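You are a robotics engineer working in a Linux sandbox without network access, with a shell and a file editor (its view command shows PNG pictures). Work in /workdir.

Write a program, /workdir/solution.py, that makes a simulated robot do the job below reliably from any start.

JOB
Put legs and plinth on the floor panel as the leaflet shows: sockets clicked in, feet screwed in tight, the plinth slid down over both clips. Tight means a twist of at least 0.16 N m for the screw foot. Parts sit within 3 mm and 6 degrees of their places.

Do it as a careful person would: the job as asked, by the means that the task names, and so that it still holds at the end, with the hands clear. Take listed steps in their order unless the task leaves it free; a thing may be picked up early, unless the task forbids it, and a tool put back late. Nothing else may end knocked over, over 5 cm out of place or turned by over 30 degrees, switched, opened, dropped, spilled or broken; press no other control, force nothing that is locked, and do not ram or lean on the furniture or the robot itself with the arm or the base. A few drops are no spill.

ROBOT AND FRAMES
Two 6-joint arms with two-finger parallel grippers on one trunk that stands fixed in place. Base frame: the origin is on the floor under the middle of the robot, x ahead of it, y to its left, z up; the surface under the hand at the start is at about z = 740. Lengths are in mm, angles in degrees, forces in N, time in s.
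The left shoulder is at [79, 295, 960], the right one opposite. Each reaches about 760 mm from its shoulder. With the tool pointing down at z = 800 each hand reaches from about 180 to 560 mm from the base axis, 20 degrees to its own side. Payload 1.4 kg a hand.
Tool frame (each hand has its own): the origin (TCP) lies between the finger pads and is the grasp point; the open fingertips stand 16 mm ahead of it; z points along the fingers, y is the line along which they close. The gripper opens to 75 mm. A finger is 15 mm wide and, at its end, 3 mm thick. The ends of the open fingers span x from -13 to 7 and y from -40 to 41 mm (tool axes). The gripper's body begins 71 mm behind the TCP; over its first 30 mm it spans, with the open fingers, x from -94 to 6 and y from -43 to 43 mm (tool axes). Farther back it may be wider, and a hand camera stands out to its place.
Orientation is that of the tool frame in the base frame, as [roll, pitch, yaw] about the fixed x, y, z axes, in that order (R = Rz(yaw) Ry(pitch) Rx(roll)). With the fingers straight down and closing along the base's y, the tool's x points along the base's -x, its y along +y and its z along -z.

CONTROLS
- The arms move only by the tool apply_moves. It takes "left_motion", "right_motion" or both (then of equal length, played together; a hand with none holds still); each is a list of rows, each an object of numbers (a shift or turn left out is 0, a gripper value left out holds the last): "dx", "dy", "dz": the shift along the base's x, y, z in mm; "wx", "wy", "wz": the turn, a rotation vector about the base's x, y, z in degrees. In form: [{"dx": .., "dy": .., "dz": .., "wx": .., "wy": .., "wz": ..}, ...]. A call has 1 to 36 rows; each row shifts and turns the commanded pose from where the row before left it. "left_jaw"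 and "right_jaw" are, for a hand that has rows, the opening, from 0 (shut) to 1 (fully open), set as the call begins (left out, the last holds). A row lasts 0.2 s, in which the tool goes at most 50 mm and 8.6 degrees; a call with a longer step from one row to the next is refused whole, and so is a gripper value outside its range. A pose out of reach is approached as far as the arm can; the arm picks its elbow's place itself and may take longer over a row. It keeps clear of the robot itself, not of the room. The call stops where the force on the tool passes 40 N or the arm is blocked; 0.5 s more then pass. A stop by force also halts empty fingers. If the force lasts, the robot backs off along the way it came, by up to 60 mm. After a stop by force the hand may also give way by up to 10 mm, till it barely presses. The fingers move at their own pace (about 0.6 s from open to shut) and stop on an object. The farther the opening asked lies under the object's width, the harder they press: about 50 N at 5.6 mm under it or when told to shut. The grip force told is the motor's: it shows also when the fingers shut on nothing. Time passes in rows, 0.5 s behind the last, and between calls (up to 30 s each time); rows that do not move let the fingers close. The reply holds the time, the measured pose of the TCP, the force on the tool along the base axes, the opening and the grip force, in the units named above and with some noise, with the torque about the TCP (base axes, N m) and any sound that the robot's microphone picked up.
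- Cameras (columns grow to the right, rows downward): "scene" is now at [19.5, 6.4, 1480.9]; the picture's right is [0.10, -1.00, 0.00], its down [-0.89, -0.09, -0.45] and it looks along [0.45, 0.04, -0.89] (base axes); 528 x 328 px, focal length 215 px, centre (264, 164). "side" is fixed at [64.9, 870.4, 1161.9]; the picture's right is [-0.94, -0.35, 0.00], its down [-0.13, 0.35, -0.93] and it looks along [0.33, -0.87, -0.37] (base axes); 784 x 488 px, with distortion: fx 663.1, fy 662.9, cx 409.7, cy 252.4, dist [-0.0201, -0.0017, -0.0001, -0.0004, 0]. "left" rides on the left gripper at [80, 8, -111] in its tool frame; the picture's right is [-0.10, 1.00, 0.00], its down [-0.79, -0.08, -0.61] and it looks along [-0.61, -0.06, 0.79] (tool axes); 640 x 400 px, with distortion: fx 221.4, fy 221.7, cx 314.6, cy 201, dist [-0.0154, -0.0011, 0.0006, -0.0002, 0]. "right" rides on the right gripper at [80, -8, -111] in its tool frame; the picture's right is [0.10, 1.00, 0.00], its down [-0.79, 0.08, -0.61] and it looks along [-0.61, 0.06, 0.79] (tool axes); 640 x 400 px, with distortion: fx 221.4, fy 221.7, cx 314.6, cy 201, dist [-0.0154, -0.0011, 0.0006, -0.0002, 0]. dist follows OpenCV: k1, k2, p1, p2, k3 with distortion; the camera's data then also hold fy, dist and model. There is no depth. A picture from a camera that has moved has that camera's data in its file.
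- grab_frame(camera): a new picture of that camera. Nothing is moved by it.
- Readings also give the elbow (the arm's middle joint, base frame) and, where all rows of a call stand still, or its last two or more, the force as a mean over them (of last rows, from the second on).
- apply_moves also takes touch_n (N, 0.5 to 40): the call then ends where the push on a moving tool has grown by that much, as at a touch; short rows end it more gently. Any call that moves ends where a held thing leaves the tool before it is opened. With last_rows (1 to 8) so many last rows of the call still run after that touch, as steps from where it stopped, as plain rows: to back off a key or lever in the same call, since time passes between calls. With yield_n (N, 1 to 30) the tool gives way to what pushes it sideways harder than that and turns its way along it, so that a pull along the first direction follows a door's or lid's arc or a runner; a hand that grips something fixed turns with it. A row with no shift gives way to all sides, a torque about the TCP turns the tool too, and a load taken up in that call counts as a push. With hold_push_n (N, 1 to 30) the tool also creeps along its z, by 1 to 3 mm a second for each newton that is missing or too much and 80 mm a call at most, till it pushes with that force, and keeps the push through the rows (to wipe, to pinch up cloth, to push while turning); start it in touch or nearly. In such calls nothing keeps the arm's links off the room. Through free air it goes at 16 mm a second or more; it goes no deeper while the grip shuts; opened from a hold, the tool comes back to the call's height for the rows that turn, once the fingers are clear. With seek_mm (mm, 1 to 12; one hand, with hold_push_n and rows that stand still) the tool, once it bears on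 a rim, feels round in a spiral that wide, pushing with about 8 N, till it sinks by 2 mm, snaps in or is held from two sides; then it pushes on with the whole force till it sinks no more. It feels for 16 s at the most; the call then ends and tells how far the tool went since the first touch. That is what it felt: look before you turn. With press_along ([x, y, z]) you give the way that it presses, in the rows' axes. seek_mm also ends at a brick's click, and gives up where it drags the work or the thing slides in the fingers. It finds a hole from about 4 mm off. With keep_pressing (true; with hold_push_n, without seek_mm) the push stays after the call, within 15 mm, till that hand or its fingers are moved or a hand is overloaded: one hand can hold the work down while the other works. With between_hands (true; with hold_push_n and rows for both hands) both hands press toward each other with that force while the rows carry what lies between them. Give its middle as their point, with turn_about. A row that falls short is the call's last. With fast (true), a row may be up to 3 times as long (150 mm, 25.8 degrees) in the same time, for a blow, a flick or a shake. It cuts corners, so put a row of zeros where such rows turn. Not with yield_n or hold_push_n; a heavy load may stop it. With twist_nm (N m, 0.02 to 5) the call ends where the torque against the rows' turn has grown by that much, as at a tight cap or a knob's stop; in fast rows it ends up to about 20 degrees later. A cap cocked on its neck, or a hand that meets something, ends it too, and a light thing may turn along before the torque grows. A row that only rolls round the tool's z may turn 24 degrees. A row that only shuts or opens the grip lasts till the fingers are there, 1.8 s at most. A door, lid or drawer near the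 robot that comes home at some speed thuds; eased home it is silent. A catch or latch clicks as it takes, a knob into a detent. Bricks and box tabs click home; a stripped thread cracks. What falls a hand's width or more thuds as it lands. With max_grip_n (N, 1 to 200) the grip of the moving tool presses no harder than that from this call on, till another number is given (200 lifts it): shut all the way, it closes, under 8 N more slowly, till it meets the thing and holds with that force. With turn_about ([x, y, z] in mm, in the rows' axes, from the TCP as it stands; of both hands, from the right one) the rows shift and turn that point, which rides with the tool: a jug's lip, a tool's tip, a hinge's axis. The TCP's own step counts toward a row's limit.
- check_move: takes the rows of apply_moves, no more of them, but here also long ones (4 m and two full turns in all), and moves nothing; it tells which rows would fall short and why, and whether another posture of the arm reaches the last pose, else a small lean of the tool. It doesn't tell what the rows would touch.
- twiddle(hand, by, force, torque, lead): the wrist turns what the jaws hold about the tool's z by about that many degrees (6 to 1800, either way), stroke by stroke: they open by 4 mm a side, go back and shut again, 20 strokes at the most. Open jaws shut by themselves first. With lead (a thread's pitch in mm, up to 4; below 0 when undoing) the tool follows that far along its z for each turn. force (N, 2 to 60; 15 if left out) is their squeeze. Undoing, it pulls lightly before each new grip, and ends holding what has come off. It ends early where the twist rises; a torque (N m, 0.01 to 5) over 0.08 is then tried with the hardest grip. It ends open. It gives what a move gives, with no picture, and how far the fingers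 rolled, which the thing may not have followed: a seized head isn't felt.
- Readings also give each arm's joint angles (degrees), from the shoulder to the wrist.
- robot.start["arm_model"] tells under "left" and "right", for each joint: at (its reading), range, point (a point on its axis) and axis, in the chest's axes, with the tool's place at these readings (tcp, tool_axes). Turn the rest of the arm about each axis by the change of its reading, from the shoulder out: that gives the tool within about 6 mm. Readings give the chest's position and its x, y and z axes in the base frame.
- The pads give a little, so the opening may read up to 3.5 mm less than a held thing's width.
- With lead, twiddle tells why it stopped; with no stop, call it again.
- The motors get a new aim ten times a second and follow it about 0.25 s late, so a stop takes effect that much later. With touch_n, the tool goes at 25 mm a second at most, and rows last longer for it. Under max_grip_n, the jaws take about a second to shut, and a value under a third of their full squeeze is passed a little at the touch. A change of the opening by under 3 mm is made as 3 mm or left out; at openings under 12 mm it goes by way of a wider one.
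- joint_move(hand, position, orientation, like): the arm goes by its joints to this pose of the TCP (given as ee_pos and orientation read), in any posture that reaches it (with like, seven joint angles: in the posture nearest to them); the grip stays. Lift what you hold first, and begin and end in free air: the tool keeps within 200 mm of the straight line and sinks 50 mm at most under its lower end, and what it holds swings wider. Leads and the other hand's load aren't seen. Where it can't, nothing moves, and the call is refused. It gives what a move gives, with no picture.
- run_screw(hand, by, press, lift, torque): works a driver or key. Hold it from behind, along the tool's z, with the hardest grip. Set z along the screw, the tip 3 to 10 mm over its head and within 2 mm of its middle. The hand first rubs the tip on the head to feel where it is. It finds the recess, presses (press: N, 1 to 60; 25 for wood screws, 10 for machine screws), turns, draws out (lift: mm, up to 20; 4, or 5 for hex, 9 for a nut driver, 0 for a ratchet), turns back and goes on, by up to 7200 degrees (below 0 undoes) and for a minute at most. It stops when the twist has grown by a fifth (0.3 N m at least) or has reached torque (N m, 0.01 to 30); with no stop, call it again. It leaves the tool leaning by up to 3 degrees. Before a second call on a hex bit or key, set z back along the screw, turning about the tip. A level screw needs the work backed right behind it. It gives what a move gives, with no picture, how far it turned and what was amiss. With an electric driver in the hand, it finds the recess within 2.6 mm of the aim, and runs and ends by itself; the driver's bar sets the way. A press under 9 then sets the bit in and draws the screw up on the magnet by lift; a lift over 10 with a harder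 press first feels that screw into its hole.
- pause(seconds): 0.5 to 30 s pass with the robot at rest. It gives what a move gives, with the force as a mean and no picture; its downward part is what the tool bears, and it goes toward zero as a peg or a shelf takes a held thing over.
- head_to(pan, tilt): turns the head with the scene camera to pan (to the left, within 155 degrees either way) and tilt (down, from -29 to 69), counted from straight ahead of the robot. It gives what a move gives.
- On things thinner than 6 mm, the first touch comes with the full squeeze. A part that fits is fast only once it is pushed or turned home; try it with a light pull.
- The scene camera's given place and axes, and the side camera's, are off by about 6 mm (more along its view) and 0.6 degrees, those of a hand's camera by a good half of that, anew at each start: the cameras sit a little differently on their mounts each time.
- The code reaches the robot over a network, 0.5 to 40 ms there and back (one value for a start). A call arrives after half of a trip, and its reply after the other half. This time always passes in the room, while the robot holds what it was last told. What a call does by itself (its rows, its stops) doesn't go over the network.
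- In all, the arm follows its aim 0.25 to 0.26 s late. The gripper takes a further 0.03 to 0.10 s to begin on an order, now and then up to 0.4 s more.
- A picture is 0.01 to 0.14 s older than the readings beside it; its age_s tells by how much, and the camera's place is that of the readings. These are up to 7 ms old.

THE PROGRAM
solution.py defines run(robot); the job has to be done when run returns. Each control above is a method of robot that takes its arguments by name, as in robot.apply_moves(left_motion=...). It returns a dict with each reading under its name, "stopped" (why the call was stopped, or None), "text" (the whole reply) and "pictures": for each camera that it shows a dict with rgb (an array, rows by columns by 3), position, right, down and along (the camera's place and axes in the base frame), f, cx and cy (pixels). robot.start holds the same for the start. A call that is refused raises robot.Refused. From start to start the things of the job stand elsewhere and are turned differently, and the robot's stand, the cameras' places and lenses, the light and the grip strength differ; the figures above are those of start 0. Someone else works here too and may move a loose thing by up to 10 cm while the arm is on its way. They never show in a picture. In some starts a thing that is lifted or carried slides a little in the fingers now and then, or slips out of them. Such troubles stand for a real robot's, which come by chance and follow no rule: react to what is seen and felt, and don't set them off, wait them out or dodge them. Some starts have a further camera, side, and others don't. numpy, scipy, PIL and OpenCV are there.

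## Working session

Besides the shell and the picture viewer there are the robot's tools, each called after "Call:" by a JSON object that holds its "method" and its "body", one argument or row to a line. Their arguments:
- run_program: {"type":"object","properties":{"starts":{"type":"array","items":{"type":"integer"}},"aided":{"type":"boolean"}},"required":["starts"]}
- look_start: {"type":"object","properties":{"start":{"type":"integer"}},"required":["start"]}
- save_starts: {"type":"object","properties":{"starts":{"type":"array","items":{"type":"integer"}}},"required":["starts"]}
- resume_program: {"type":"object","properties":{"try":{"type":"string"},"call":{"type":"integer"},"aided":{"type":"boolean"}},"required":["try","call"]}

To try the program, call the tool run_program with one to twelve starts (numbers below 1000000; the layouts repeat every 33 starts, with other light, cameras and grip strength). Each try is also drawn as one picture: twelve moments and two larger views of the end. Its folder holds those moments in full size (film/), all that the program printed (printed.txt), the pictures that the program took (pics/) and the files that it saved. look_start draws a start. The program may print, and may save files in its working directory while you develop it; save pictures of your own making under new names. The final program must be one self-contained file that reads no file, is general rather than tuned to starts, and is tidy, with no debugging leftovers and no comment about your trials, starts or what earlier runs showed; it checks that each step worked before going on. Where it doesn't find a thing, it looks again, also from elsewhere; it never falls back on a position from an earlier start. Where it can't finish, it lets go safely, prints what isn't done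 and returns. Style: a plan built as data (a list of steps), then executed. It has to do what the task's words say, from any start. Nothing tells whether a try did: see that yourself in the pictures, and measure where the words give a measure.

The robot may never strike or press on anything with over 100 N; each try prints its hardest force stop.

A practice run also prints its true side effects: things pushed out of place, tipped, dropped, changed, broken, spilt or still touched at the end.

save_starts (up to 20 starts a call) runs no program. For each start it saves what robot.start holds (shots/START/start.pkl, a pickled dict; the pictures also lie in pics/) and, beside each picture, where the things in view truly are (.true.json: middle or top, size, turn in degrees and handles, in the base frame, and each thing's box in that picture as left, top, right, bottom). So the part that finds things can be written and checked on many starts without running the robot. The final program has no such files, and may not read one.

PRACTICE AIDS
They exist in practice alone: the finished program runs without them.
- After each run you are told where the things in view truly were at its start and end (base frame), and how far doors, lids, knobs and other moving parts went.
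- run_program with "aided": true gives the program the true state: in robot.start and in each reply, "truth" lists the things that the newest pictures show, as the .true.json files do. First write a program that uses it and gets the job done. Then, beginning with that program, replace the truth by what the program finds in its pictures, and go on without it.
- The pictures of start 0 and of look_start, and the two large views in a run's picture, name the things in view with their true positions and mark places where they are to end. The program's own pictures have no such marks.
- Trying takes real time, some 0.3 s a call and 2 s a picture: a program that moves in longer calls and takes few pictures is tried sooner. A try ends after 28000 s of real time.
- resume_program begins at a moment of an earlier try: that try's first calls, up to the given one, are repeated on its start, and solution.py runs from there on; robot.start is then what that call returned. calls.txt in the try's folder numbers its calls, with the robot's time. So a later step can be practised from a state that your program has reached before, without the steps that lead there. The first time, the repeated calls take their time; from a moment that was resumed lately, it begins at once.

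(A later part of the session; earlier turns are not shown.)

```bash
cd /workdir; cat src/45_room.py src/50_calibration.py src/55_finding.py
```

```text
# ---------------------------------------------------------------- keeping clear

FAR = 40.0
BASE_PLATE = Shape([box((-200, 160), (-445, 445), (600, 882))], spacing=500)
LEAFLET = Shape([np.r_[box((-12, 200), (-227, 227), (0,)), box((153, 200), (-227, 227), (270,))]], spacing=500)
TRAY_CLUTTER_Z = 766.0


@functools.cache
def hand_points(opening):
    """Points on the fingertips, and on the rest of the hand."""
    tips = np.concatenate(both_fingers(surface_points(FINGER_TIP, 7), opening))
    finger = np.r_[surface_points(FINGER, 14), surface_points(FINGER_BACK, 16)]
    rest = [*both_fingers(finger[finger[:, 2] < -12], opening),
            surface_points(PALM, 26), surface_points(CAMERA_STALK, 22)]
    return tips, np.concatenate(rest)


def gaps(points, obstacles):
    """For each cloud of points (n x m x 3), how near it comes to the obstacles."""
    flat = points.reshape(-1, 3)
    least = np.full(len(flat), FAR * 2)
    for shape, place in obstacles:
        corners = carry(place, shape.corners)
        near = np.arange(len(flat))
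        for axis in (2, 0, 1):
            values = flat[near, axis]
            near = near[(values > corners[:, axis].min() - FAR * 2) & (values < corners[:, axis].max() + FAR * 2)]
        for first in range(0, len(near), 5000):
            some = near[first:first + 5000]
            least[some] = np.minimum(least[some], shape.distance(carry(inverse(place), flat[some])))
    return least.reshape(points.shape[:-1]).min(-1)


def clearance(arm, joints, opening, obstacles):
    """How far the fingertips, and how far hand and forearm, keep from table and obstacles."""
    tools, places = arm.build.links(joints)
    _, elbow, knuckle, wrist = places.swapaxes(0, 1)
    tips, rest = (carry(tools, points) for points in hand_points(round(opening)))
    links = np.stack([wrist, wrist + 45 * tools[:, :3, 2], knuckle, (2 * knuckle + elbow) / 3], 1)
    tip_gap = np.minimum(gaps(tips, obstacles), tips[..., 2].min(1) - TABLE_Z + 2)
    over_tray = rest[..., 2].min(1) - TRAY_Z
    rest_gap = np.minimum(gaps(rest, obstacles), np.maximum(over_tray - 8.5, over_tray / 3))
    link_gap = np.minimum(gaps(links, obstacles), links[..., 2].min(1) - TRAY_CLUTTER_Z) - 42
    return np.minimum(tip_gap, FAR), np.minimum(np.minimum(rest_gap, link_gap), FAR - 5)


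def lifted(arm, joints, level):
    """Joints that bring the tool up to a level: straight up while it reaches, then by the shoulder."""
    tool = arm.build.tool(joints)
    rise = max(0.0, level - tool[2, 3])
    for share in (1, 0.75, 0.5, 0.25, 0):
        result = arm.build.joints(raised(tool, rise * share))
        if joint_room(result) > 2:
            break
    lever = np.hypot(tool[0, 3] - 80, tool[1, 3] - 300 * arm.side)
    return result - np.degrees(rise * (1 - share) / lever) * np.eye(6)[1]


def joint_path(arm, stops, mm=36, degrees=7):
    """Rows from one set of joint readings to the next, in none of which the tool goes farther than that."""
    path = []
    for a, b in zip(stops, stops[1:]):
        poses = arm.build.tool(np.linspace(a, b, 7))
        steps = np.array([step_to(p, q) for p, q in zip(poses, poses[1:])])
        count = 6 * (np.linalg.norm(steps.reshape(-1, 2, 3), axis=2) / (mm, degrees)).max()
        path += list(np.linspace(a, b, math.ceil(count) + 1)[1:])
    return np.array(path or [stops[-1]])


def route(arm, goal, obstacles, opening, load=None, margin=18):
    """A path of joint readings to the goal, as low as it can go clear of everything."""
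    options = []
    for level in (0, 830, 860, 890, 920, 950, 980, 1020):
        stops = [arm.aim, lifted(arm, arm.aim, level), lifted(arm, goal, level), goal]
        path = np.r_[[arm.aim], joint_path(arm, stops, 14, 4)]
        room = np.minimum(*clearance(arm, path, opening, obstacles))
        if load is not None:
            points = carry(arm.build.tool(path), load)
            room = np.minimum(room, np.minimum(gaps(points, obstacles), points[..., 2].min(1) - TRAY_CLUTTER_Z))
        places = arm.build.tool(path)[:, :3, 3]
        aside = np.linalg.norm(places[:, None, :2] - places[[0, -1], :2], axis=2)
        wanted = np.minimum(margin, (room[[0, -1]] - 2 + 0.3 * aside).min(1))
        options.append(((room - wanted).min(), level, stops))
        if options[-1][0] >= 0:
            break
    return eased(arm.aim, joint_path(arm, max(options)[2]))


def travel(arm, goal, obstacles, opening=FULL_OPENING):
    """Take an empty hand to the goal's joint readings."""
    arm.play(route(arm, goal, obstacles, max(opening, arm.opening)), opening)
    if np.abs(arm.aim - arm.joints).max() > 1.2:  # after a stop, the robot aims elsewhere than was noted
        arm.aim = arm.joints
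        arm.play(joint_path(arm, [arm.aim, goal], 8, 2))


def body_of(arm):
    """An arm as obstacles to the other."""
    tools, places = arm.build.links(arm.joints)
    cube = box(*[(-36, 36)] * 3)
    limbs = [np.r_[cube + a, cube + b] for a, b in itertools.pairwise([*places[0, 1:], carry(tools[0], (-44, 0, -120))])]
    return [(hand_shape(round(arm.opening)), tools[0]), (Shape([CAMERA_STALK], spacing=500), tools[0]),
            (Shape(limbs, spacing=500), pose())]


def viewpoints(arm, marks, obstacles, count, facing=UP, pool=0.25, seed=0):
    """Postures from which the hand's camera sees marks on a face well. Of the best share, the most unlike."""
    x, y, _ = marks.mean(0)
    low, high = (max(235, x - 300), y - 300, 890, -80, -20, -35), (max(300, x + 40), y + 300, 1000, 80, 45, 35)
    draws = np.random.default_rng(seed).uniform(low, high, (4000, 6))
    joints = arm.build.joints(np.array([shifted(pointing(*d[3:]), d[:3]) for d in draws if d[1] * arm.side > -100]))
    joints = joints[(joint_room(joints) > 6) & (joints[:, 1] > -28)]  # folded up further, it is in its own way
    joints = joints[np.minimum(*clearance(arm, joints, FULL_OPENING, obstacles)) >= 30]
    merits = []
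    for tool in arm.build.tool(joints):
        camera = tool @ arm.build.mount
        local = carry(inverse(camera), marks)
        shown = (np.abs(local[:, :2]) < local[:, 2:] * (1.25, 0.8)).all(1)
        shown &= ~hand_shape(75).hides(carry(inverse(tool), marks), arm.build.mount[:3, 3], 3)
        merits.append(shown @ ((camera[:3, 3] - marks) @ facing / np.linalg.norm(local, axis=1) ** 1.3))
    joints = joints[np.argsort(merits)[::-1][:max(10, int(len(joints) * pool))]]
    chosen = list(joints[:1])
    while 0 < len(chosen) < count:
        chosen.append(joints[np.linalg.norm(joints[:, None] - chosen, axis=2).min(1).argmax()])
    ordered = [arm.aim]
    while chosen:
        ordered.append(chosen.pop(int(np.linalg.norm(chosen - ordered[-1], axis=1).argmin())))
    return ordered[1:]
# ---------------------------------------------------------------- the panel as a yardstick


def outline_of(*corners):
    """Points along the sides of a rectangle, and the directions that lead out of it there."""
    a, b = np.array(corners, float), np.roll(corners, 1, axis=0)
    points = np.concatenate([a + (b - a) * share for share in np.linspace(0.05, 0.95, 9)])
    return points, np.tile(unit((a + b) / 2 - a.mean(0)), (9, 1))


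PANEL_OUTLINE = outline_of((149.5, 149.5, 0), (-149.5, 149.5, 0), (-149.5, -149.5, 0), (149.5, -149.5, 0))
LEAFLET_OUTLINE = outline_of((0, 215, 0), (0, -215, 0), (165, -215, 262), (165, 215, 262))
PANEL_MARKS = np.r_[HOLES, PANEL_OUTLINE[0].reshape(9, 4, 3)[::2].reshape(-1, 3)]


def brightness(view, points):
    """Logarithm of the blue value, in which the white panel stands out most from wood."""
    pixels = view.project(points)
    return np.where(view.inside(pixels), np.log(sample(view.image, pixels)[..., 2] + 5), np.nan)


def outline_score(view, places, outline=PANEL_OUTLINE):
    """For many poses of a white board: how much paler the picture is just inside the outline than outside."""
    border, outward = outline
    outside = brightness(view, carry(places, border + 20 * outward))
    score = 0
    for inset in (4, 14):
        contrast = brightness(view, carry(places, border - inset * outward)) - outside
        score = score + np.nan_to_num(np.clip(contrast, -0.1, 0.2)).mean(-1) / 0.4
    return score


def level_poses(xs, ys, z, yaws):
    spots = box(xs, ys, (z,))
    return np.concatenate([shifted(np.tile(yawed(yaw), (len(spots), 1, 1)), spots) for yaw in yaws])


def hole_score(view, places):
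    """For one or many panel poses: how dark the picture is where they have the holes."""
    around = brightness(view, carry(places, (HOLES[:, None] + ring(11, 0, 6)).reshape(-1, 3)))
    around = np.sort(around.reshape(*around.shape[:-1], len(HOLES), 6))[..., 1]
    return np.nan_to_num(np.clip(around - brightness(view, carry(places, HOLES)), 0, 0.4)).mean(-1) / 0.4


def find_panel(view):
    """The panel's pose in the head camera's picture, but for quarter turns."""
    places = level_poses(range(260, 700, 10), range(-260, 270, 10), PANEL_Z, range(-45, 45, 5))
    scores = outline_score(view, places)
    fits = [fit_edges(PANEL, places[k], [view], (10, 10, 0.1, 0.1, 0.1, 5), (3, 3, 2)) for k in np.argsort(-scores)[:5]]
    best = max(fits, key=lambda fit: fit.support)
    return best.place if scores.max() > 0.45 and best.support > 0.25 else None


def find_leaflet(view, panel):
    """The pose of the leaflet, which stands behind the panel, in the head camera's picture."""
    x, y, _ = panel[:3, 3]
    places = level_poses(x + np.arange(190, 500, 8), y + np.arange(-260, 261, 8), TABLE_Z, range(-30, 31, 3))
    scores = outline_score(view, places, LEAFLET_OUTLINE)
    return places[scores.argmax()] if scores.max() > 0.3 else None


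def see_panel(shape, panel, views, others):
    """The panel's pose as pictures have it, if it lies about where it was; else None."""
    for spread, tries in ((1, 12), (3, 40)):
        fit = locate(shape, panel, views, doubt((3 * spread, 3 * spread, 2, 0.4, 0.4, spread)), others, tries)
        if fit.support > 0.55:
            break
    return fit.place if fit.support > 0.42 and fit.seen > 20 else None


def seek_panel(shape, panel, views):
    """The panel's pose after it has been moved by a hand's width or two."""
    steps = box(range(-130, 131, 10), range(-130, 131, 10), range(-36, 37, 4))
    places = nudged(panel, np.insert(steps, [2, 2, 2], 0, axis=1))
    return see_panel(shape, places[sum(outline_score(view, places) for view in views).argmax()], views, [])


class Calibration:
    """Finds both arms' errors, and the panel's place, from hand pictures of the panel."""

    def __init__(self, arms, panel):
        self.arms, self.first_panel, self.sightings = arms, panel, []
        self.spread = np.r_[Build.SPREAD, Build.SPREAD, 8, 8, 2]
        self.values = np.zeros(len(self.spread))
        self.covariance = np.diag(self.spread ** 2)
        self.random = np.random.default_rng(0)

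    def unpack(self, values):
        x, y, yaw = values[-3:]
        builds = {arm: arm.build.with_errors(errors) for arm, errors in zip(self.arms, np.split(values[:-3], 2))}
        return builds, nudged(self.first_panel, np.array([x, y, 0, 0, 0, yaw]))

    @property
    def panel(self):
        return self.unpack(self.values)[1]

    def sight(self, view):
        """Fit the panel in a hand picture, from wherever the errors not yet known may have put it."""
        draws = map(self.unpack, self.random.multivariate_normal(self.values, self.covariance, 60))
        steps = [step_to(self.panel, view.camera @ inverse(builds[view.arm].camera(view.joints)) @ panel)
                 for builds, panel in draws]
        covariance = 2 * np.cov(np.transpose(steps)) + np.diag([3, 3, 3, 0.5, 0.5, 0.5]) ** 2
        options = []
        for quarter in map(yawed, range(0, 360, 360 if self.sightings else 90)):
            starts = scatter_search(lambda places: outline_score(view, places) + hole_score(view, places),
                                    self.panel @ quarter, covariance, 800)
            for start in starts[::2]:
                fit = fit_edges(PANEL, start, [view], (20, 6), (6, 4, 3, 2, 2, 2))
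                options.append((fit.support + hole_score(view, fit.place), len(options), fit, quarter))
        merit, _, fit, quarter = max(options)
        if fit.support < 0.5 or fit.seen < 80 or merit < (0.9 if self.sightings else 1.3):
            return None
        self.first_panel = self.first_panel @ quarter
        return fit

    def add(self, view):
        fit = self.sight(view)
        if fit:
            spread = np.linalg.inv(fit.information + 1e-3 * np.eye(6)) + np.diag([0.3] * 3 + [0.08] * 3) ** 2
            self.sightings.append((view, view.camera, fit.place, np.linalg.cholesky(np.linalg.inv(spread)).T))
            self.solve()
        return fit

    def misfit(self, values):
        builds, panel = self.unpack(values)
        misses = [weight @ step_to(place, camera @ inverse(builds[view.arm].camera(view.joints)) @ panel)
                  for view, camera, place, weight in self.sightings]
        return np.concatenate([*misses, values / self.spread])

    def solve(self):
        result = least_squares(self.misfit, self.values, loss="cauchy", f_scale=3, x_scale=self.spread, max_nfev=8)
        self.values, self.covariance = result.x, np.linalg.inv(result.jac.T @ result.jac)
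        for arm, build in self.unpack(self.values)[0].items():
            arm.build = build
# ---------------------------------------------------------------- finding loose parts


def soft(value, width):
    return np.clip(0.5 + value / width, 0, 1)


def panel_white(views, panel):
    points = carry(panel, box(range(-120, 121, 20), range(-120, 121, 20), (0,)))
    values = [sample(v.image, v.project(points))[v.inside(v.project(points)) & ~v.hidden(points)] for v in views]
    return np.median(np.concatenate(values), axis=0)


def colour_maps(view):
    """How much each pixel has each kind's colour (0 to 255), and where the hand isn't in the way."""
    if not hasattr(view, "maps"):
        red, green, blue = np.moveaxis(np.log((view.image + 8) / (view.arm.white + 8)), 2, 0)
        blueness = cv2.GaussianBlur(blue - red, (0, 0), 1.0)
        neutral = soft(blueness + 0.17 - 0.06 * np.minimum(green + 0.8, 0), 0.12) * soft(0.3 - blueness, 0.15)
        free = np.ones(green.shape, np.float32)
        shape, tool = view.covers[0]
        for solid in shape.solids:
            cv2.fillConvexPoly(free, cv2.convexHull(view.project(carry(tool, solid)).round().astype(np.int32)), 0)
        maps = {
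            "dark": neutral * soft(-0.85 - green, 0.3),
            "grey": neutral * soft(-0.25 - green, 0.15) * (0.5 + 0.5 * soft(green + 1.2, 0.3)),
            "blue": soft(blueness - 0.1, 0.12) * soft(-0.4 - green, 0.2),
            "orange": soft(red - green - 0.45, 0.15) * soft(-blueness - 0.7, 0.25),
            "free": cv2.erode(free, np.ones((7, 7), np.uint8), borderValue=0),
        }
        view.maps = {name: (255 * values).astype(np.uint8) for name, values in maps.items()}
    return view.maps


def colour_at(view, colour, points):
    """The colour's value at points, and the weight that each value deserves."""
    maps, pixels = colour_maps(view), view.project(points)
    return sample(maps[colour], pixels) / 255, sample(maps["free"], pixels) / 255 * view.inside(pixels)


def colour_peaks(colour, views, leaflet):
    """Spots over the table that have the colour from all sides, the strongest first."""
    axes = np.arange(180, leaflet[0, 3] + 20, 7), np.arange(-640, 660, 7), np.arange(TABLE_Z + 7, 850, 14)
    points = np.stack(np.meshgrid(*axes, indexing="ij"), -1)
    total, weight = np.zeros(points.shape[:3]), np.full(points.shape[:3], 0.15)
    for view in views:
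        value, free = colour_at(view, colour, points)
        sight = points - view.camera[:3, 3]
        free *= (300 / np.linalg.norm(sight, axis=-1)) ** 2
        misled = view.hidden((points + 3 * sight)[value > 0.2], [(LEAFLET, leaflet), (BASE_PLATE, pose())])
        free[value > 0.2] *= np.where(misled, 0.1, 1)
        total, weight = total + value * free, weight + free
    filled = ndimage.gaussian_filter((total / weight) ** 3, (1.3, 1.3, 0.5))
    column = filled.max(2)
    peaks = np.argwhere((column == ndimage.maximum_filter(column, 7)) & (column > 0.1))
    peaks = sorted(map(tuple, peaks), key=lambda peak: -column[peak])
    return [points[peak][filled[peak].argmax()] for peak in peaks]


def best_views(kind, views, point, others=()):
    """The nearest views that show what lies about a point."""
    reach, count = (90, 9) if kind is PLINTHS else (18, 5)
    around = point + prism(reach, -8, 8, 5)
    merits = [np.mean(colour_at(view, "free", around)[1] * ~view.hidden(around, others)) ** 1.5
              / np.linalg.norm(view.camera[:3, 3] - point) for view in views]
    return [views[k] for k in np.argsort(merits)[::-1][:count] if merits[k] > 0]


def contour_score(kind, places, views, band):
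    """For many poses: how well the kind's colour lies just inside the outline and not outside."""
    shape = kind.shape
    points, first, second = (a[::3] for a in (shape.points, shape.first, shape.second))
    total, weight = np.zeros(len(places)), np.full(len(places), 3.0)
    for view in views:
        eyes = carry(inverse(places), [view.camera[:3, 3]])[:, 0]
        facing = [eyes @ normals.T > (points * normals).sum(1) for normals in (first, second)]
        which, edge = np.nonzero(facing[0] ^ facing[1])
        outward = unit(np.cross(points[edge] - eyes[which], shape.tangents[::3][edge]))
        outward *= band * np.sign((outward * (first + second)[edge]).sum(1))[:, None]
        pairs = carry(places[which], np.stack([points[edge] - 0.7 * outward, points[edge] + outward], 1))
        values, free = colour_at(view, kind.colour, pairs)
        free = free.min(1) * shape.lengths[::3][edge]
        total += np.bincount(which, free * (values[:, 0] - 0.6 * values[:, 1]), len(places))
        weight += np.bincount(which, 0.8 * free + 0.2 * shape.lengths[::3][edge], len(places))
    return total / weight


def lowest(kind, places):
    return carry(places, kind.shape.corners)[..., 2].min(-1)


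def resting_poses(kind, spot, count):
    """Random poses in which a part of the kind could rest about a spot."""
    random = np.random.default_rng(0)
    shares, least, greatest = np.array(kind.rests, float).T
    rest = random.choice(len(shares), count, p=shares / shares.sum())
    spin = random.choice((0, 180), count) if kind is PLINTHS else random.uniform(0, 360, count)
    angles = np.c_[random.uniform(0, 360, count), random.uniform(least[rest], greatest[rest]), spin]
    places = np.tile(np.eye(4), (count, 1, 1))
    places[:, :3, :3] = Rotation.from_euler("ZXZ", angles, True).as_matrix()
    reach = np.ptp(kind.shape.corners, axis=0) / 5
    places[:, :3, 3] = spot - places[:, :3, :3] @ kind.middle
    places[:, :3, 3] += (places[:, :3, :3] @ random.normal(0, reach, (count, 3))[..., None])[..., 0]
    places[:, 2, 3] += random.choice((TABLE_Z, TRAY_Z, TRAY_Z, PANEL_Z), count) - lowest(kind, places)
    return places


def look_alikes(kind, place):
    """Poses of a part that fill about the same room as this one."""
    turns = {SOCKETS: [(0, 0, yaw) for yaw in (45, 90, 135)], TUBES: [(180, 0, 0)],
             CLIPS: [(0, 0, yaw) for yaw in range(30, 360, 30)], FEET: [],
             PLINTHS: [(180, 0, 0), (0, 180, 0), (0, 0, 180)]}[kind]
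    centre = pose((0, BOARD / 2 * (kind is PLINTHS), kind.middle[2]))
    return [place, *(place @ centre @ pose(rotation=t) @ inverse(centre) for t in turns)]


def rail_evidence(place, views, others):
    """Above zero if the plinth's dark rails show where this pose has them, below if blue board does."""
    rails = box((-115, -95, 95, 115), (-7,), (27, 36, 45))
    total, weight = 0.0, 2.0
    for view in views:
        frontal = unit(view.camera[:3, 3] - carry(place, rails)) @ -place[:3, 1]
        (on, free), (beside, also_free) = (colour_at(view, "blue", carry(place, points)) for points in
                                           (rails, rails * (0.62, 0, 1)))
        trust = np.maximum(frontal - 0.15, 0) * free * also_free * beside * ~view.hidden(carry(place, rails), others)
        total, weight = total + trust @ (beside - on - 0.25), weight + trust.sum()
    return total / weight


def likeness(kind, fit, views, others):
    """What tells look-alikes apart."""
    return fit.support + (rail_evidence(fit.place, views, others) - 0.1 * (fit.place[2, 2] < -0.5) if kind is PLINTHS else 0)


def fit_near(kind, spot, views, others):
    """The best fit of a part of the kind about a spot, and its merit by edges and colour."""
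    views = best_views(kind, views, spot, others)
    size = np.ptp(kind.shape.corners, axis=0).max()
    random = np.random.default_rng(0)
    places = resting_poses(kind, spot, 1200)
    for level, keep in enumerate((40, 20, 10, 6)):
        scores = contour_score(kind, places, views, size / 12 * 0.75 ** level + 1)
        scores -= np.clip(np.abs(lowest(kind, places) - TRAY_Z) - 11, 0, None) / 40
        places = places[np.argsort(-scores)[:keep]]
        if scores.max() < 0.2:
            return places[0], 0.0
        if keep > 6:
            steps = random.normal(0, np.repeat([size / 16 + 1, 700 / size], 3) * 0.55 ** level, (400, 6))
            centred = places[np.arange(400) % keep] @ pose(kind.middle)
            places = np.r_[places, nudged(centred, steps) @ pose(-kind.middle)]

    def merit(fit):
        return fit.support + contour_score(kind, fit.place[None], views, 3)[0] + 0.12 * (kind is PLINTHS)

    def fitted(starts, reaches, key=merit):
        return max((fit_edges(kind.shape, start, views, (8, 12), reaches, others) for start in starts), key=key)

    best = fitted(places, (5, 4, 3, 3))
    if kind is PLINTHS:
        best = fitted([best.place @ pose((x, 0, 0)) for x in range(-48, 49, 8)], (4, 3, 2))
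    best = fitted(look_alikes(kind, best.place), (4, 3, 3), lambda fit: likeness(kind, fit, views, others))
    best = fitted([best.place], (3, 2, 2))
    return best.place, merit(best)


def overlap(kind, place, obstacles):
    """The share of a part's edges that would lie inside other things."""
    points = carry(place, kind.shape.points[::4])
    return np.mean(gaps(points[:, None], obstacles) < 0.5)


def find_parts(wanted, views, panel, leaflet, known):
    """(merit, part) for loose parts apart from the known things, at most so many of each kind as wanted says."""
    known = [(LEAFLET, leaflet), *known]
    found, sure, lacking = [], list(known), dict(wanted)
    for colour in ("dark", "blue", "orange", "grey"):
        kinds = [kind for kind in wanted if kind.colour == colour]
        spots = colour_peaks(colour, views, leaflet) if kinds else ()
        unexplained = (spot for spot in spots if gaps(spot[None, None], sure)[0] > 3)
        for spot in itertools.islice(unexplained, 2 * sum(wanted[kind] for kind in kinds) + 4):
            fits = [(kind, *fit_near(kind, spot, views, [(PANEL, panel), *sure])) for kind in kinds]
            found += [(merit, Part(kind, place)) for kind, place, merit in fits]
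            kind, place, merit = max(fits, key=lambda fit: fit[2])
            if merit > 1.05:
                sure.append((kind.shape, place))
                lacking[kind] -= 1
            if all(lacking[kind] <= 0 for kind in kinds):
                break
    chosen = []
    for merit, part in sorted(found, key=lambda entry: -entry[0]):
        taken = [*known, *((other.kind.shape, other.place) for _, other in chosen)]
        needed = sum(other.kind is part.kind for _, other in chosen) < wanted[part.kind]
        if merit > 0.45 and needed and overlap(part.kind, part.place, taken) < 0.1:
            chosen.append((merit, part))
    return chosen
```

```bash
cd /workdir; cat src/60_grasps.py src/65_bench.py
```

```text
# ---------------------------------------------------------------- choosing grasps

PICK_LIFT = 35
REGRASP_COST = 6.0


@dataclass(eq=False)
class Grasps:
    """Tool poses in a part's frame, the part's width between the fingers, and what speaks against each."""

    tools: np.ndarray
    widths: np.ndarray
    costs: np.ndarray


@dataclass
class Site:
    """A pose of a part, how far it has to be free to rise from there, and whether it is to be pressed there."""

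    place: np.ndarray
    lift: float = PICK_LIFT
    pressed: bool = False


def opening_for(width):
    return min(FULL_OPENING, width + 20)


def grasps_at(point, width, ahead, yaws, pitches, cost=0.0, corner=0):
    """Grasps that have a point that far ahead of the TCP; leaning, they rise by the fingertip's corner."""
    return [(pose(point + UP * corner * abs(math.sin(math.radians(pitch)))) @ pointing(yaw, pitch) @ pose((0, 0, -ahead)),
             width, cost + min(abs(pitch - 5), 75) / 30) for yaw in yaws for pitch in pitches]


@functools.cache
def grasps_on(kind):
    leans, all_round = range(-30, 71, 5), range(0, 360, 15)
    if kind is SOCKETS:
        entries = grasps_at(UP * (PLATE + 3), 38, 16, range(30, 360, 60), leans, corner=6)
        entries += grasps_at(UP * 18, 38, 10, range(30, 360, 60), range(-90, 121, 10), cost=3)
    elif kind is TUBES:
        entries = grasps_at(UP * 66, 33, 6, all_round, range(-170, 181, 10))
        entries += grasps_at(UP * 36, 33, 6, all_round, range(-165, 181, 15), cost=1)
        entries += grasps_at(UP * 82, 33, 11, all_round, range(40, 71, 5), cost=3)
        entries += grasps_at(UP * 26, 33, 11, all_round, range(110, 141, 5), cost=3)
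    elif kind is CLIPS:
        leans = [*range(-30, 40, 5), *range(40, 53, 2), 55, 60, 65]
        entries = grasps_at(UP * 3, 42, 16, range(0, 360, 10), leans, corner=5)
        entries += grasps_at(np.array([0, 8, 3]), 58, 16, (0, 180), leans, cost=3, corner=5)
    elif kind is FEET:
        entries = grasps_at(UP * (FOOT_HEIGHT - DISC), 54, 16, all_round, leans, corner=5)
        entries += grasps_at(UP * (FOOT_HEIGHT - DISC / 2), 54, 8, all_round, range(-165, 181, 15), cost=3)
    else:
        entries = [entry for x in range(-60, 61, 20) for entry in
                   grasps_at(np.array([x, BOARD / 2, 80]), BOARD, 0, (0, 180), range(-40, 61, 5), cost=abs(x) / 12)]
        entries += [entry for x in (-105, 105) for yaw, sign in ((90, 1), (270, -1)) for entry in
                    grasps_at(np.array([x, -4.5, 36]), 29, 16, (yaw,), sign * np.arange(40, 91, 5), cost=4)]
    tools, widths, costs = map(np.array, zip(*entries))
    free = np.ones(len(tools), bool)
    for width in np.unique(widths):
        for opening in (width + 7, opening_for(width)):
            tips, rest = (gaps(carry(tools, points), [(kind.shape, pose())]) for points in hand_points(round(opening)))
            free &= (widths != width) | ((tips > 0) & (rest > 2))
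    return Grasps(tools[free], widths[free], costs[free])


def hover_of(tools, lift):
    return raised(tools, lift) @ pose((0, 0, -30))


def approach_joints(arm, tools, lift):
    return [arm.build.joints(t) for t in (tools, raised(tools, lift), hover_of(tools, lift))]


def lag_under(arm, joints, point, force):
    """How far the tool trails its aim as it presses down on a point."""
    aim = joints + arm.build.strain(joints, point, -UP * force)
    return np.linalg.norm(arm.build.tool(aim)[:3, 3] - arm.build.tool(joints)[:3, 3]) + 4 * max(0, -joint_room(aim))


def reach_costs(arm, tools, site):
    """How awkward it is for the arm to come down to each of these tool poses (inf: it can't)."""
    costs = np.full(len(tools), np.inf)
    distance = np.hypot(tools[:, 0, 3] - 60, tools[:, 1, 3] - 300 * arm.side)
    some = (tools[:, 2, 2] < 0.1) & (np.abs(tools[:, 2, 1]) < 0.8) & (distance < 780)
    stages = approach_joints(arm, tools[some], site.lift)
    joints, room = stages[0], np.min([joint_room(joints) for joints in stages], axis=0)
    awkward = ((joints[:, 4] - 90) / 60) ** 2 + (joints[:, 5] / 110) ** 2 + 12 / np.maximum(room, 1)
    awkward += np.maximum(50 - joints[:, 2], 0) / 15 + np.maximum(distance[some] - 430, 0) / 60
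    for k in np.flatnonzero((room > 4) & site.pressed):
        awkward[k] += (lag_under(arm, joints[k], site.place[:3, 3], 30) / 90) ** 3
    costs[some] = np.where(room > 4, awkward, np.inf)
    return costs


def crowding(arm, tools, widths, lift, obstacles):
    """What the nearness of other things adds to the cost of each tool pose (inf: the hand would touch)."""
    costs = np.zeros(len(tools))
    for width in np.unique(widths):
        some = widths == width
        tips, rest = np.min([clearance(arm, joints, opening_for(width), obstacles)
                             for joints in approach_joints(arm, tools[some], lift)], axis=0)
        costs[some] = np.where((tips > 0.5) & (rest > 1), 6 / np.maximum(tips + 2, 1) + 25 / np.maximum(rest, 1), np.inf)
    return costs


@dataclass
class Move:
    """The first hop of a part's way: who takes it how, and where to. last: that is where it is to end."""

    cost: float
    arm: Arm
    grasp: np.ndarray
    width: float
    goal: np.ndarray
    last: bool


def cheapest_chain(costs, own, ends):
    """Hops (site, grasp, site) from site 0 to one of the sites 1 to ends, by a table of site and grasp costs."""
    reached, chains = np.r_[0, np.full(len(costs) - 1, np.inf)], [[]] * len(costs)
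    best = np.inf, []
    for hop in range(3):
        leaving = reached[:, None] + costs
        origins = leaving.argmin(0)
        arriving = leaving.min(0) + own + REGRASP_COST * (hop > 0) + costs
        chains = [chains[origins[grasp]] + [(origins[grasp], grasp, site)] for site, grasp in enumerate(arriving.argmin(1))]
        reached = arriving.min(1)
        end = 1 + reached[1:ends + 1].argmin()
        if reached[end] < best[0]:
            best = reached[end], chains[end]
        reached[:ends + 1] = np.inf
    return best


def best_move(arms, grasps, sites, ends, obstacles, holder=None):
    """The sites are: where the part is, then so many ends, then where it may be set down between.

    holder: the arm that has the part in the last of the grasps already."""
    size, hope = len(grasps.costs), 1.5  # hope: the crowding that is assumed till it has been worked out
    own = np.tile(grasps.costs, 2)
    costs = hope + np.array([np.concatenate([reach_costs(arm, site.place @ grasps.tools, site) for arm in arms])
                             for site in sites], np.float32)
    known = ~np.isfinite(costs)
    if holder:
        costs[0], known[0] = np.inf, True
        costs[0, (arms.index(holder) + 1) * size - 1] = 0
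    for _ in range(400):
        total, chain = cheapest_chain(costs, own, ends)
        if not chain:
            return None
        if all(known[a, grasp] and known[b, grasp] for a, grasp, b in chain):
            _, grasp, site = chain[0]
            return Move(total, arms[grasp // size], grasps.tools[grasp % size], grasps.widths[grasp % size],
                        sites[site].place, site <= ends)
        for a, grasp, b in chain:
            first = grasp // size * size
            for site in (a, b):
                ranks = np.where(known[site], np.inf, costs[a] + costs[b] + own)[first:first + size]
                some = np.argsort(ranks)[:min(np.isfinite(ranks).sum(), 150 if site == 0 else 30)]
                costs[site, first + some] += crowding(arms[grasp // size], sites[site].place @ grasps.tools[some],
                                                      grasps.widths[some], sites[site].lift, obstacles) - hope
                known[site, first + some] = True
    return None
# ---------------------------------------------------------------- knowing what is where

LOOKOUTS = ((470, 230, 930, 0, 25), (360, 230, 920, 0, 0), (260, 240, 930, 0, -12),
            (270, 450, 930, 10, -12), (370, 450, 920, 0, 0), (470, 430, 930, 0, 25))  # x, y, z, yaw, pitch
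PARKING = (270, 430, 960, 20, 5)
RESTING_SPOTS = ((0, -10), (0, -85), (0, 55), (-85, -10), (85, -10))  # on the panel, between the legs
UNSEEN_THINGS = Shape([box((150, 900), (-700, 700), (700, 858))], spacing=900)
BUMP = Shape([box((-7, 7), (-7, 7), (-30, 0))], spacing=50)


def posture(arm, x, y, z, yaw, pitch):
    return arm.build.joints(shifted(pointing(yaw * arm.side, pitch), (x, y * arm.side, z)))


def leg_slots(kind, count=4):
    return [Slot(f"{kind.name} {k + 1}", kind, spot) for k, spot in enumerate(LEG_PLACES[:count])]


def centre_of(part):
    return carry(part.place, part.kind.middle)


def gap_from(kind, place, obstacles):
    return gaps(carry(place, kind.shape.points[::3])[None], obstacles)[0]


class Bench:
    """The two arms, and what is known of the panel and the parts."""

    def __init__(self, robot):
        self.robot = robot
        self.arms = [Arm(robot, "left", 1), Arm(robot, "right", -1)]
        self.panel = self.leaflet = self.hold = None
        self.loose, self.bumps, self.setbacks = [], [], 0
        self.calibrated = self.surveyed = self.inspected = False
        self.slots = [*leg_slots(SOCKETS), *leg_slots(TUBES), *leg_slots(CLIPS, 2),
                      Slot("the plinth", PLINTHS, (0, LEG_PLACES[0][1] + TAB_END + 1.5)), *leg_slots(FEET)]

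    def other(self, arm):
        return self.arms[arm is self.arms[0]]

    @property
    def parts(self):
        return self.loose + [slot.part for slot in self.slots if slot.part]

    def things(self, but=None):
        """Shapes and poses of the parts."""
        return [(part.kind.shape, part.place) for part in self.parts if part is not but]

    def obstacles(self, but=None, wary=False):
        """wary: things may stand where they aren't known to."""
        obstacles = [(BASE_PLATE, pose()), *self.bumps, *self.things(but)]
        if self.panel is not None:
            obstacles += [(PANEL, self.panel), (LEAFLET, self.leaflet)]
        return obstacles + [(UNSEEN_THINGS, pose())] * wary

    def missing(self):
        counts = {kind: kind.count - sum(part.kind is kind for part in self.parts) for kind in KINDS}
        return {kind: count for kind, count in counts.items() if count}

    def entered_by(self, part):
        return [slot for slot in self.slots if slot.kind is part.kind and slot.has_entered(self.panel, part.place)]

    def in_the_way(self, slot):
        room = [(slot.kind.shape, slot.poses(self.panel)[0])]
        return [part for part in self.loose if not self.entered_by(part) and gap_from(part.kind, part.place, room) < 14]

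    def unseat(self, slot):
        self.loose.append(slot.part)
        slot.part, slot.fast = None, False

    # -- moving empty hands

    def go(self, arm, joints, opening=FULL_OPENING, wary=False):
        travel(arm, joints, self.obstacles(wary=wary) + body_of(self.other(arm)), opening)

    def park(self, arm, wary=False):
        goal = posture(arm, *PARKING)
        if np.abs(arm.aim - goal).max() > 2:
            self.go(arm, goal, wary=wary)

    def watch(self, arm, marks, facing):
        """Post a hand where its camera sees what the other is doing."""
        postures = viewpoints(arm, marks, self.obstacles() + body_of(self.other(arm)), 1, facing)
        if not postures:
            raise Setback("there is no room for the second hand's camera")
        self.go(arm, postures[0])

    def pictures(self, arm, postures):
        self.park(self.other(arm), wary=True)
        for joints in postures:
            with contextlib.suppress(Stopped):
                self.go(arm, joints, wary=True)
            yield arm.look()

    def pictures_of(self, arm, marks, count, pool):
        return self.pictures(arm, viewpoints(arm, marks, self.obstacles(wary=True), count, pool=pool, seed=self.setbacks))

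    def lookout_pictures(self, arm):
        """Pictures of the table on the arm's side; after each setback, from somewhat other places."""
        spread = np.array([25, 45, 0, 20, 4]) * bool(self.setbacks)
        lookouts = LOOKOUTS + np.random.default_rng(self.setbacks).uniform(-spread, spread, (len(LOOKOUTS), 5))
        postures = [posture(arm, *lookout) for lookout in lookouts]
        return list(self.pictures(arm, [joints for joints in postures if joint_room(joints) > 1]))

    # -- the panel

    def calibrate(self):
        """Find the panel, and by it the errors of both arms. Gives the pictures that were taken."""
        for arm in self.arms:
            self.park(arm, wary=True)
        for pan, tilt in ((0, 62), (12, 55), (-12, 68)):
            self.robot.head_to(pan=pan - 3 * self.setbacks, tilt=tilt - 2 * self.setbacks)
            view = View(self.robot.grab_frame(camera="scene")["pictures"]["scene"])
            panel = find_panel(view)
            leaflet = None if panel is None else find_leaflet(view, panel)
            if leaflet is not None:
                break
        if panel is None:
            raise Setback("the floor panel wasn't found")
        self.panel = panel
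        self.leaflet = pose((panel[0, 3] + 280, panel[1, 3], TABLE_Z)) if leaflet is None else leaflet
        calibration, views = Calibration(self.arms, panel), []
        for arm in self.arms:
            sighted = 0
            for count in (8, 13):
                if sighted < 6:
                    for view in self.pictures_of(arm, carry(calibration.panel, PANEL_MARKS), count, 0.25):
                        sighted += bool(calibration.add(view))
                        views.append(view)
            if sighted < 6:
                raise Setback(f"the {arm.name} hand's camera didn't make out the floor panel")
            views += self.lookout_pictures(arm)
        self.panel = calibration.panel
        for view in views:
            view.arm.place_camera(view)
        for arm in self.arms:
            arm.white = panel_white([view for view in views if view.arm is arm], self.panel)
        self.calibrated = True
        return views

    def move_panel(self, seen):
        panel = pose((*seen[:2, 3], PANEL_Z), (0, 0, heading(seen[:, 0])))
        for slot in self.slots:
            if slot.part:
                slot.part.place = panel @ inverse(self.panel) @ slot.part.place
        self.panel = panel

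    def measure_panel(self, view, but=None):
        """The panel's pose as one picture has it: what is left of the arm's errors shifts it as it does all else there."""
        marks = tuple(slot for slot in self.slots if slot.kind in (SOCKETS, TUBES) and slot.part not in (None, but))
        others = [(part.kind.shape, part.place) for part in self.parts if all(slot.part is not part for slot in marks)]
        seen = see_panel(panel_with(marks), self.panel, [view], others)
        if seen is None:
            raise Setback("the floor panel isn't where it was")
        self.move_panel(seen)
        return seen

    # -- the parts

    def confirm(self, part, views, least=0.42, spread=1.0):
        """Refine a loose part's pose by pictures. Tells whether it is there."""
        kind = part.kind
        slack = spread * np.array((4, 4, 2.5, 1, 1, 2) if kind is PLINTHS else (4, 4, 2.5, 3, 3, 20 if kind is TUBES else 6))
        guesses, favour = look_alikes(kind, part.place), 0.2 if kind is PLINTHS else 0.03
        for slot in self.entered_by(part):
            depth = part.place[2, 3] - slot.poses(self.panel)[0][2, 3]
            guesses = [raised(part.place, -fall) for fall in np.arange(0, max(depth, 0) + 6, 6)]
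        fits = [locate(kind.shape, guess, views, doubt(slack, guess), self.things(part), 60 // len(guesses))
                for guess in guesses]
        fit = max(fits, key=lambda f: likeness(kind, f, views, self.things(part)) + favour * (f is fits[0]))
        there = fit.support > least and fit.seen > 15 and contour_score(kind, fit.place[None], views, 2.5)[0] > 0.12
        if there:
            part.place = fit.place
        return there

    def sits(self, slot, views, panel, leeway):
        """Whether the slot's part is in its place, for all that the pictures show."""
        kind, seat = slot.kind, slot.nearest(panel, slot.part.place)
        slack = (2, 2, 2, 0.7, 0.7, 0.7) if kind is PLINTHS else (2.5, 2.5, 3.5, 2, 2, 4)
        fit = locate(kind.shape, seat, views, doubt(slack, seat), self.things(slot.part))
        return fit.seen < 25 or (fit.support > 0.35 / leeway and slot.holds(seat, fit.place, leeway))

    def check(self, slot, arm):
        """See that a part which has been let go sits as it should."""
        view = arm.look()
        if not self.sits(slot, [view], self.measure_panel(view, slot.part), 1 + slot.fast + 0.25 * slot.doubts):
            slot.doubts += 1
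            self.unseat(slot)
            raise Setback(f"{slot.name} doesn't sit as it should")
        slot.part.place = slot.nearest(self.panel, slot.part.place)

    def look_over_panel(self):
        """Find the panel again and see that the uppermost parts on it are still in. Gives the pictures."""
        views = [view for arm in self.arms for view in self.pictures_of(arm, carry(self.panel, PANEL_MARKS), 3, 0.25)]
        seen = see_panel(PANEL, self.panel, views, self.things())
        if seen is None:
            seen = seek_panel(panel_with(tuple(slot for slot in self.slots if slot.part)), self.panel, views)
        if seen is None:
            raise Setback("the floor panel wasn't found again")
        self.move_panel(seen)
        for index, slot in reversed(list(enumerate(self.slots))):
            covered = any(later.part and (later.spot == slot.spot or (later.kind, slot.kind) == (PLINTHS, CLIPS))
                          for later in self.slots[index + 1:])
            if slot.part and not covered and not self.sits(slot, views, seen, 2):
                self.unseat(slot)
        return views

    def find_loose(self, views):
        """Find all parts that aren't in yet; what the pictures leave in doubt is looked at from nearer."""
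        self.loose = [part for part in self.loose
                      if self.confirm(part, best_views(part.kind, views, centre_of(part), self.things(part)), 0.5)]
        visited = []
        for least, closer in ((0.97, True), (0.85, True), (0.7, False)):
            found = find_parts(self.missing(), views, self.panel, self.leaflet, self.things())
            self.loose += [part for merit, part in found if merit > least]
            for kind, count in self.missing().items() if closer else ():
                spots = [centre_of(part) for merit, part in found if part.kind is kind and merit <= least]
                spots += colour_peaks(kind.colour, views, self.leaflet)
                fresh = (spot for spot in spots if all(np.linalg.norm(spot - other) > 60 for other in visited)
                         and gaps(spot[None, None], [(LEAFLET, self.leaflet), *self.things()])[0] > 8)
                for spot in itertools.islice(fresh, count):
                    visited.append(spot)
                    marks = spot + ring(120 if kind is PLINTHS else 40, 0, 8)
                    views = views + list(self.pictures_of(self.arms[int(spot[1] < 0)], marks, 2, 0.04))

    def survey(self):
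        if self.calibrated:
            views = self.look_over_panel()
            views += [view for arm in self.arms[::-1] if self.loose or self.missing() for view in self.lookout_pictures(arm)]
        else:
            views = self.calibrate()
        self.find_loose(views)
        self.surveyed = True

    def inspect(self):
        self.look_over_panel()
        self.surveyed = self.inspected = not self.loose

    # -- planning moves

    def resting_sites(self, part):
        """Where a part can be set down: on the panel, out of the way of all that is to go on it."""
        kind = part.kind
        others = self.things(part) + [(slot.kind.shape, slot.poses(self.panel)[0]) for slot in self.slots if not slot.part]
        turns = [turn(stand) for stand in kind.stands]
        spots = list(carry(self.panel, np.c_[RESTING_SPOTS, np.zeros(len(RESTING_SPOTS))]))
        if kind is TUBES and abs(tilt_of(part.place) - 90) < 20:
            axis = part.place[:3, 2]
            turns = [*turns[:1], turn(unit(np.cross(UP, axis)) * (90 - tilt_of(part.place))) @ part.place[:3, :3]]
        if kind is PLINTHS:
            others = self.things(part)
            if abs(tilt_of(part.place) - 90) < 8 and lowest(kind, part.place) < TABLE_Z + 5:
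                spots.append(np.r_[centre_of(part)[:2], TABLE_Z])
        sites = []
        for spot, axes, yaw in itertools.product(spots, turns, range(0, 360, 30)):
            axes = turn(UP * (yaw + heading(self.panel[:, 0]))) @ axes
            place = pose(spot - axes @ kind.middle, axes)
            place = raised(place, spot[2] - lowest(kind, place))
            if gap_from(kind, place, others) > 20:
                sites.append(Site(place))
        return sites

    def plan_move(self, part, ends, regrasp=True):
        """The first hop on a part's best way to one of the ends; with regrasp, also by way of rests."""
        grasps, hold = grasps_on(part.kind), self.hold
        chance = np.random.default_rng(self.setbacks).uniform(0, min(self.setbacks, 2), len(grasps.costs))
        grasps = Grasps(grasps.tools, grasps.widths, grasps.costs + chance)
        if hold:
            grasps = Grasps(np.r_[grasps.tools, [inverse(hold.inside)]], np.r_[grasps.widths, hold.width], np.r_[grasps.costs, 0])
        sites = [Site(part.place), *ends, *(self.resting_sites(part) if regrasp else ())]
        return best_move(self.arms, grasps, sites, len(ends), self.obstacles(part), hold and hold.arm) if ends else None
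```

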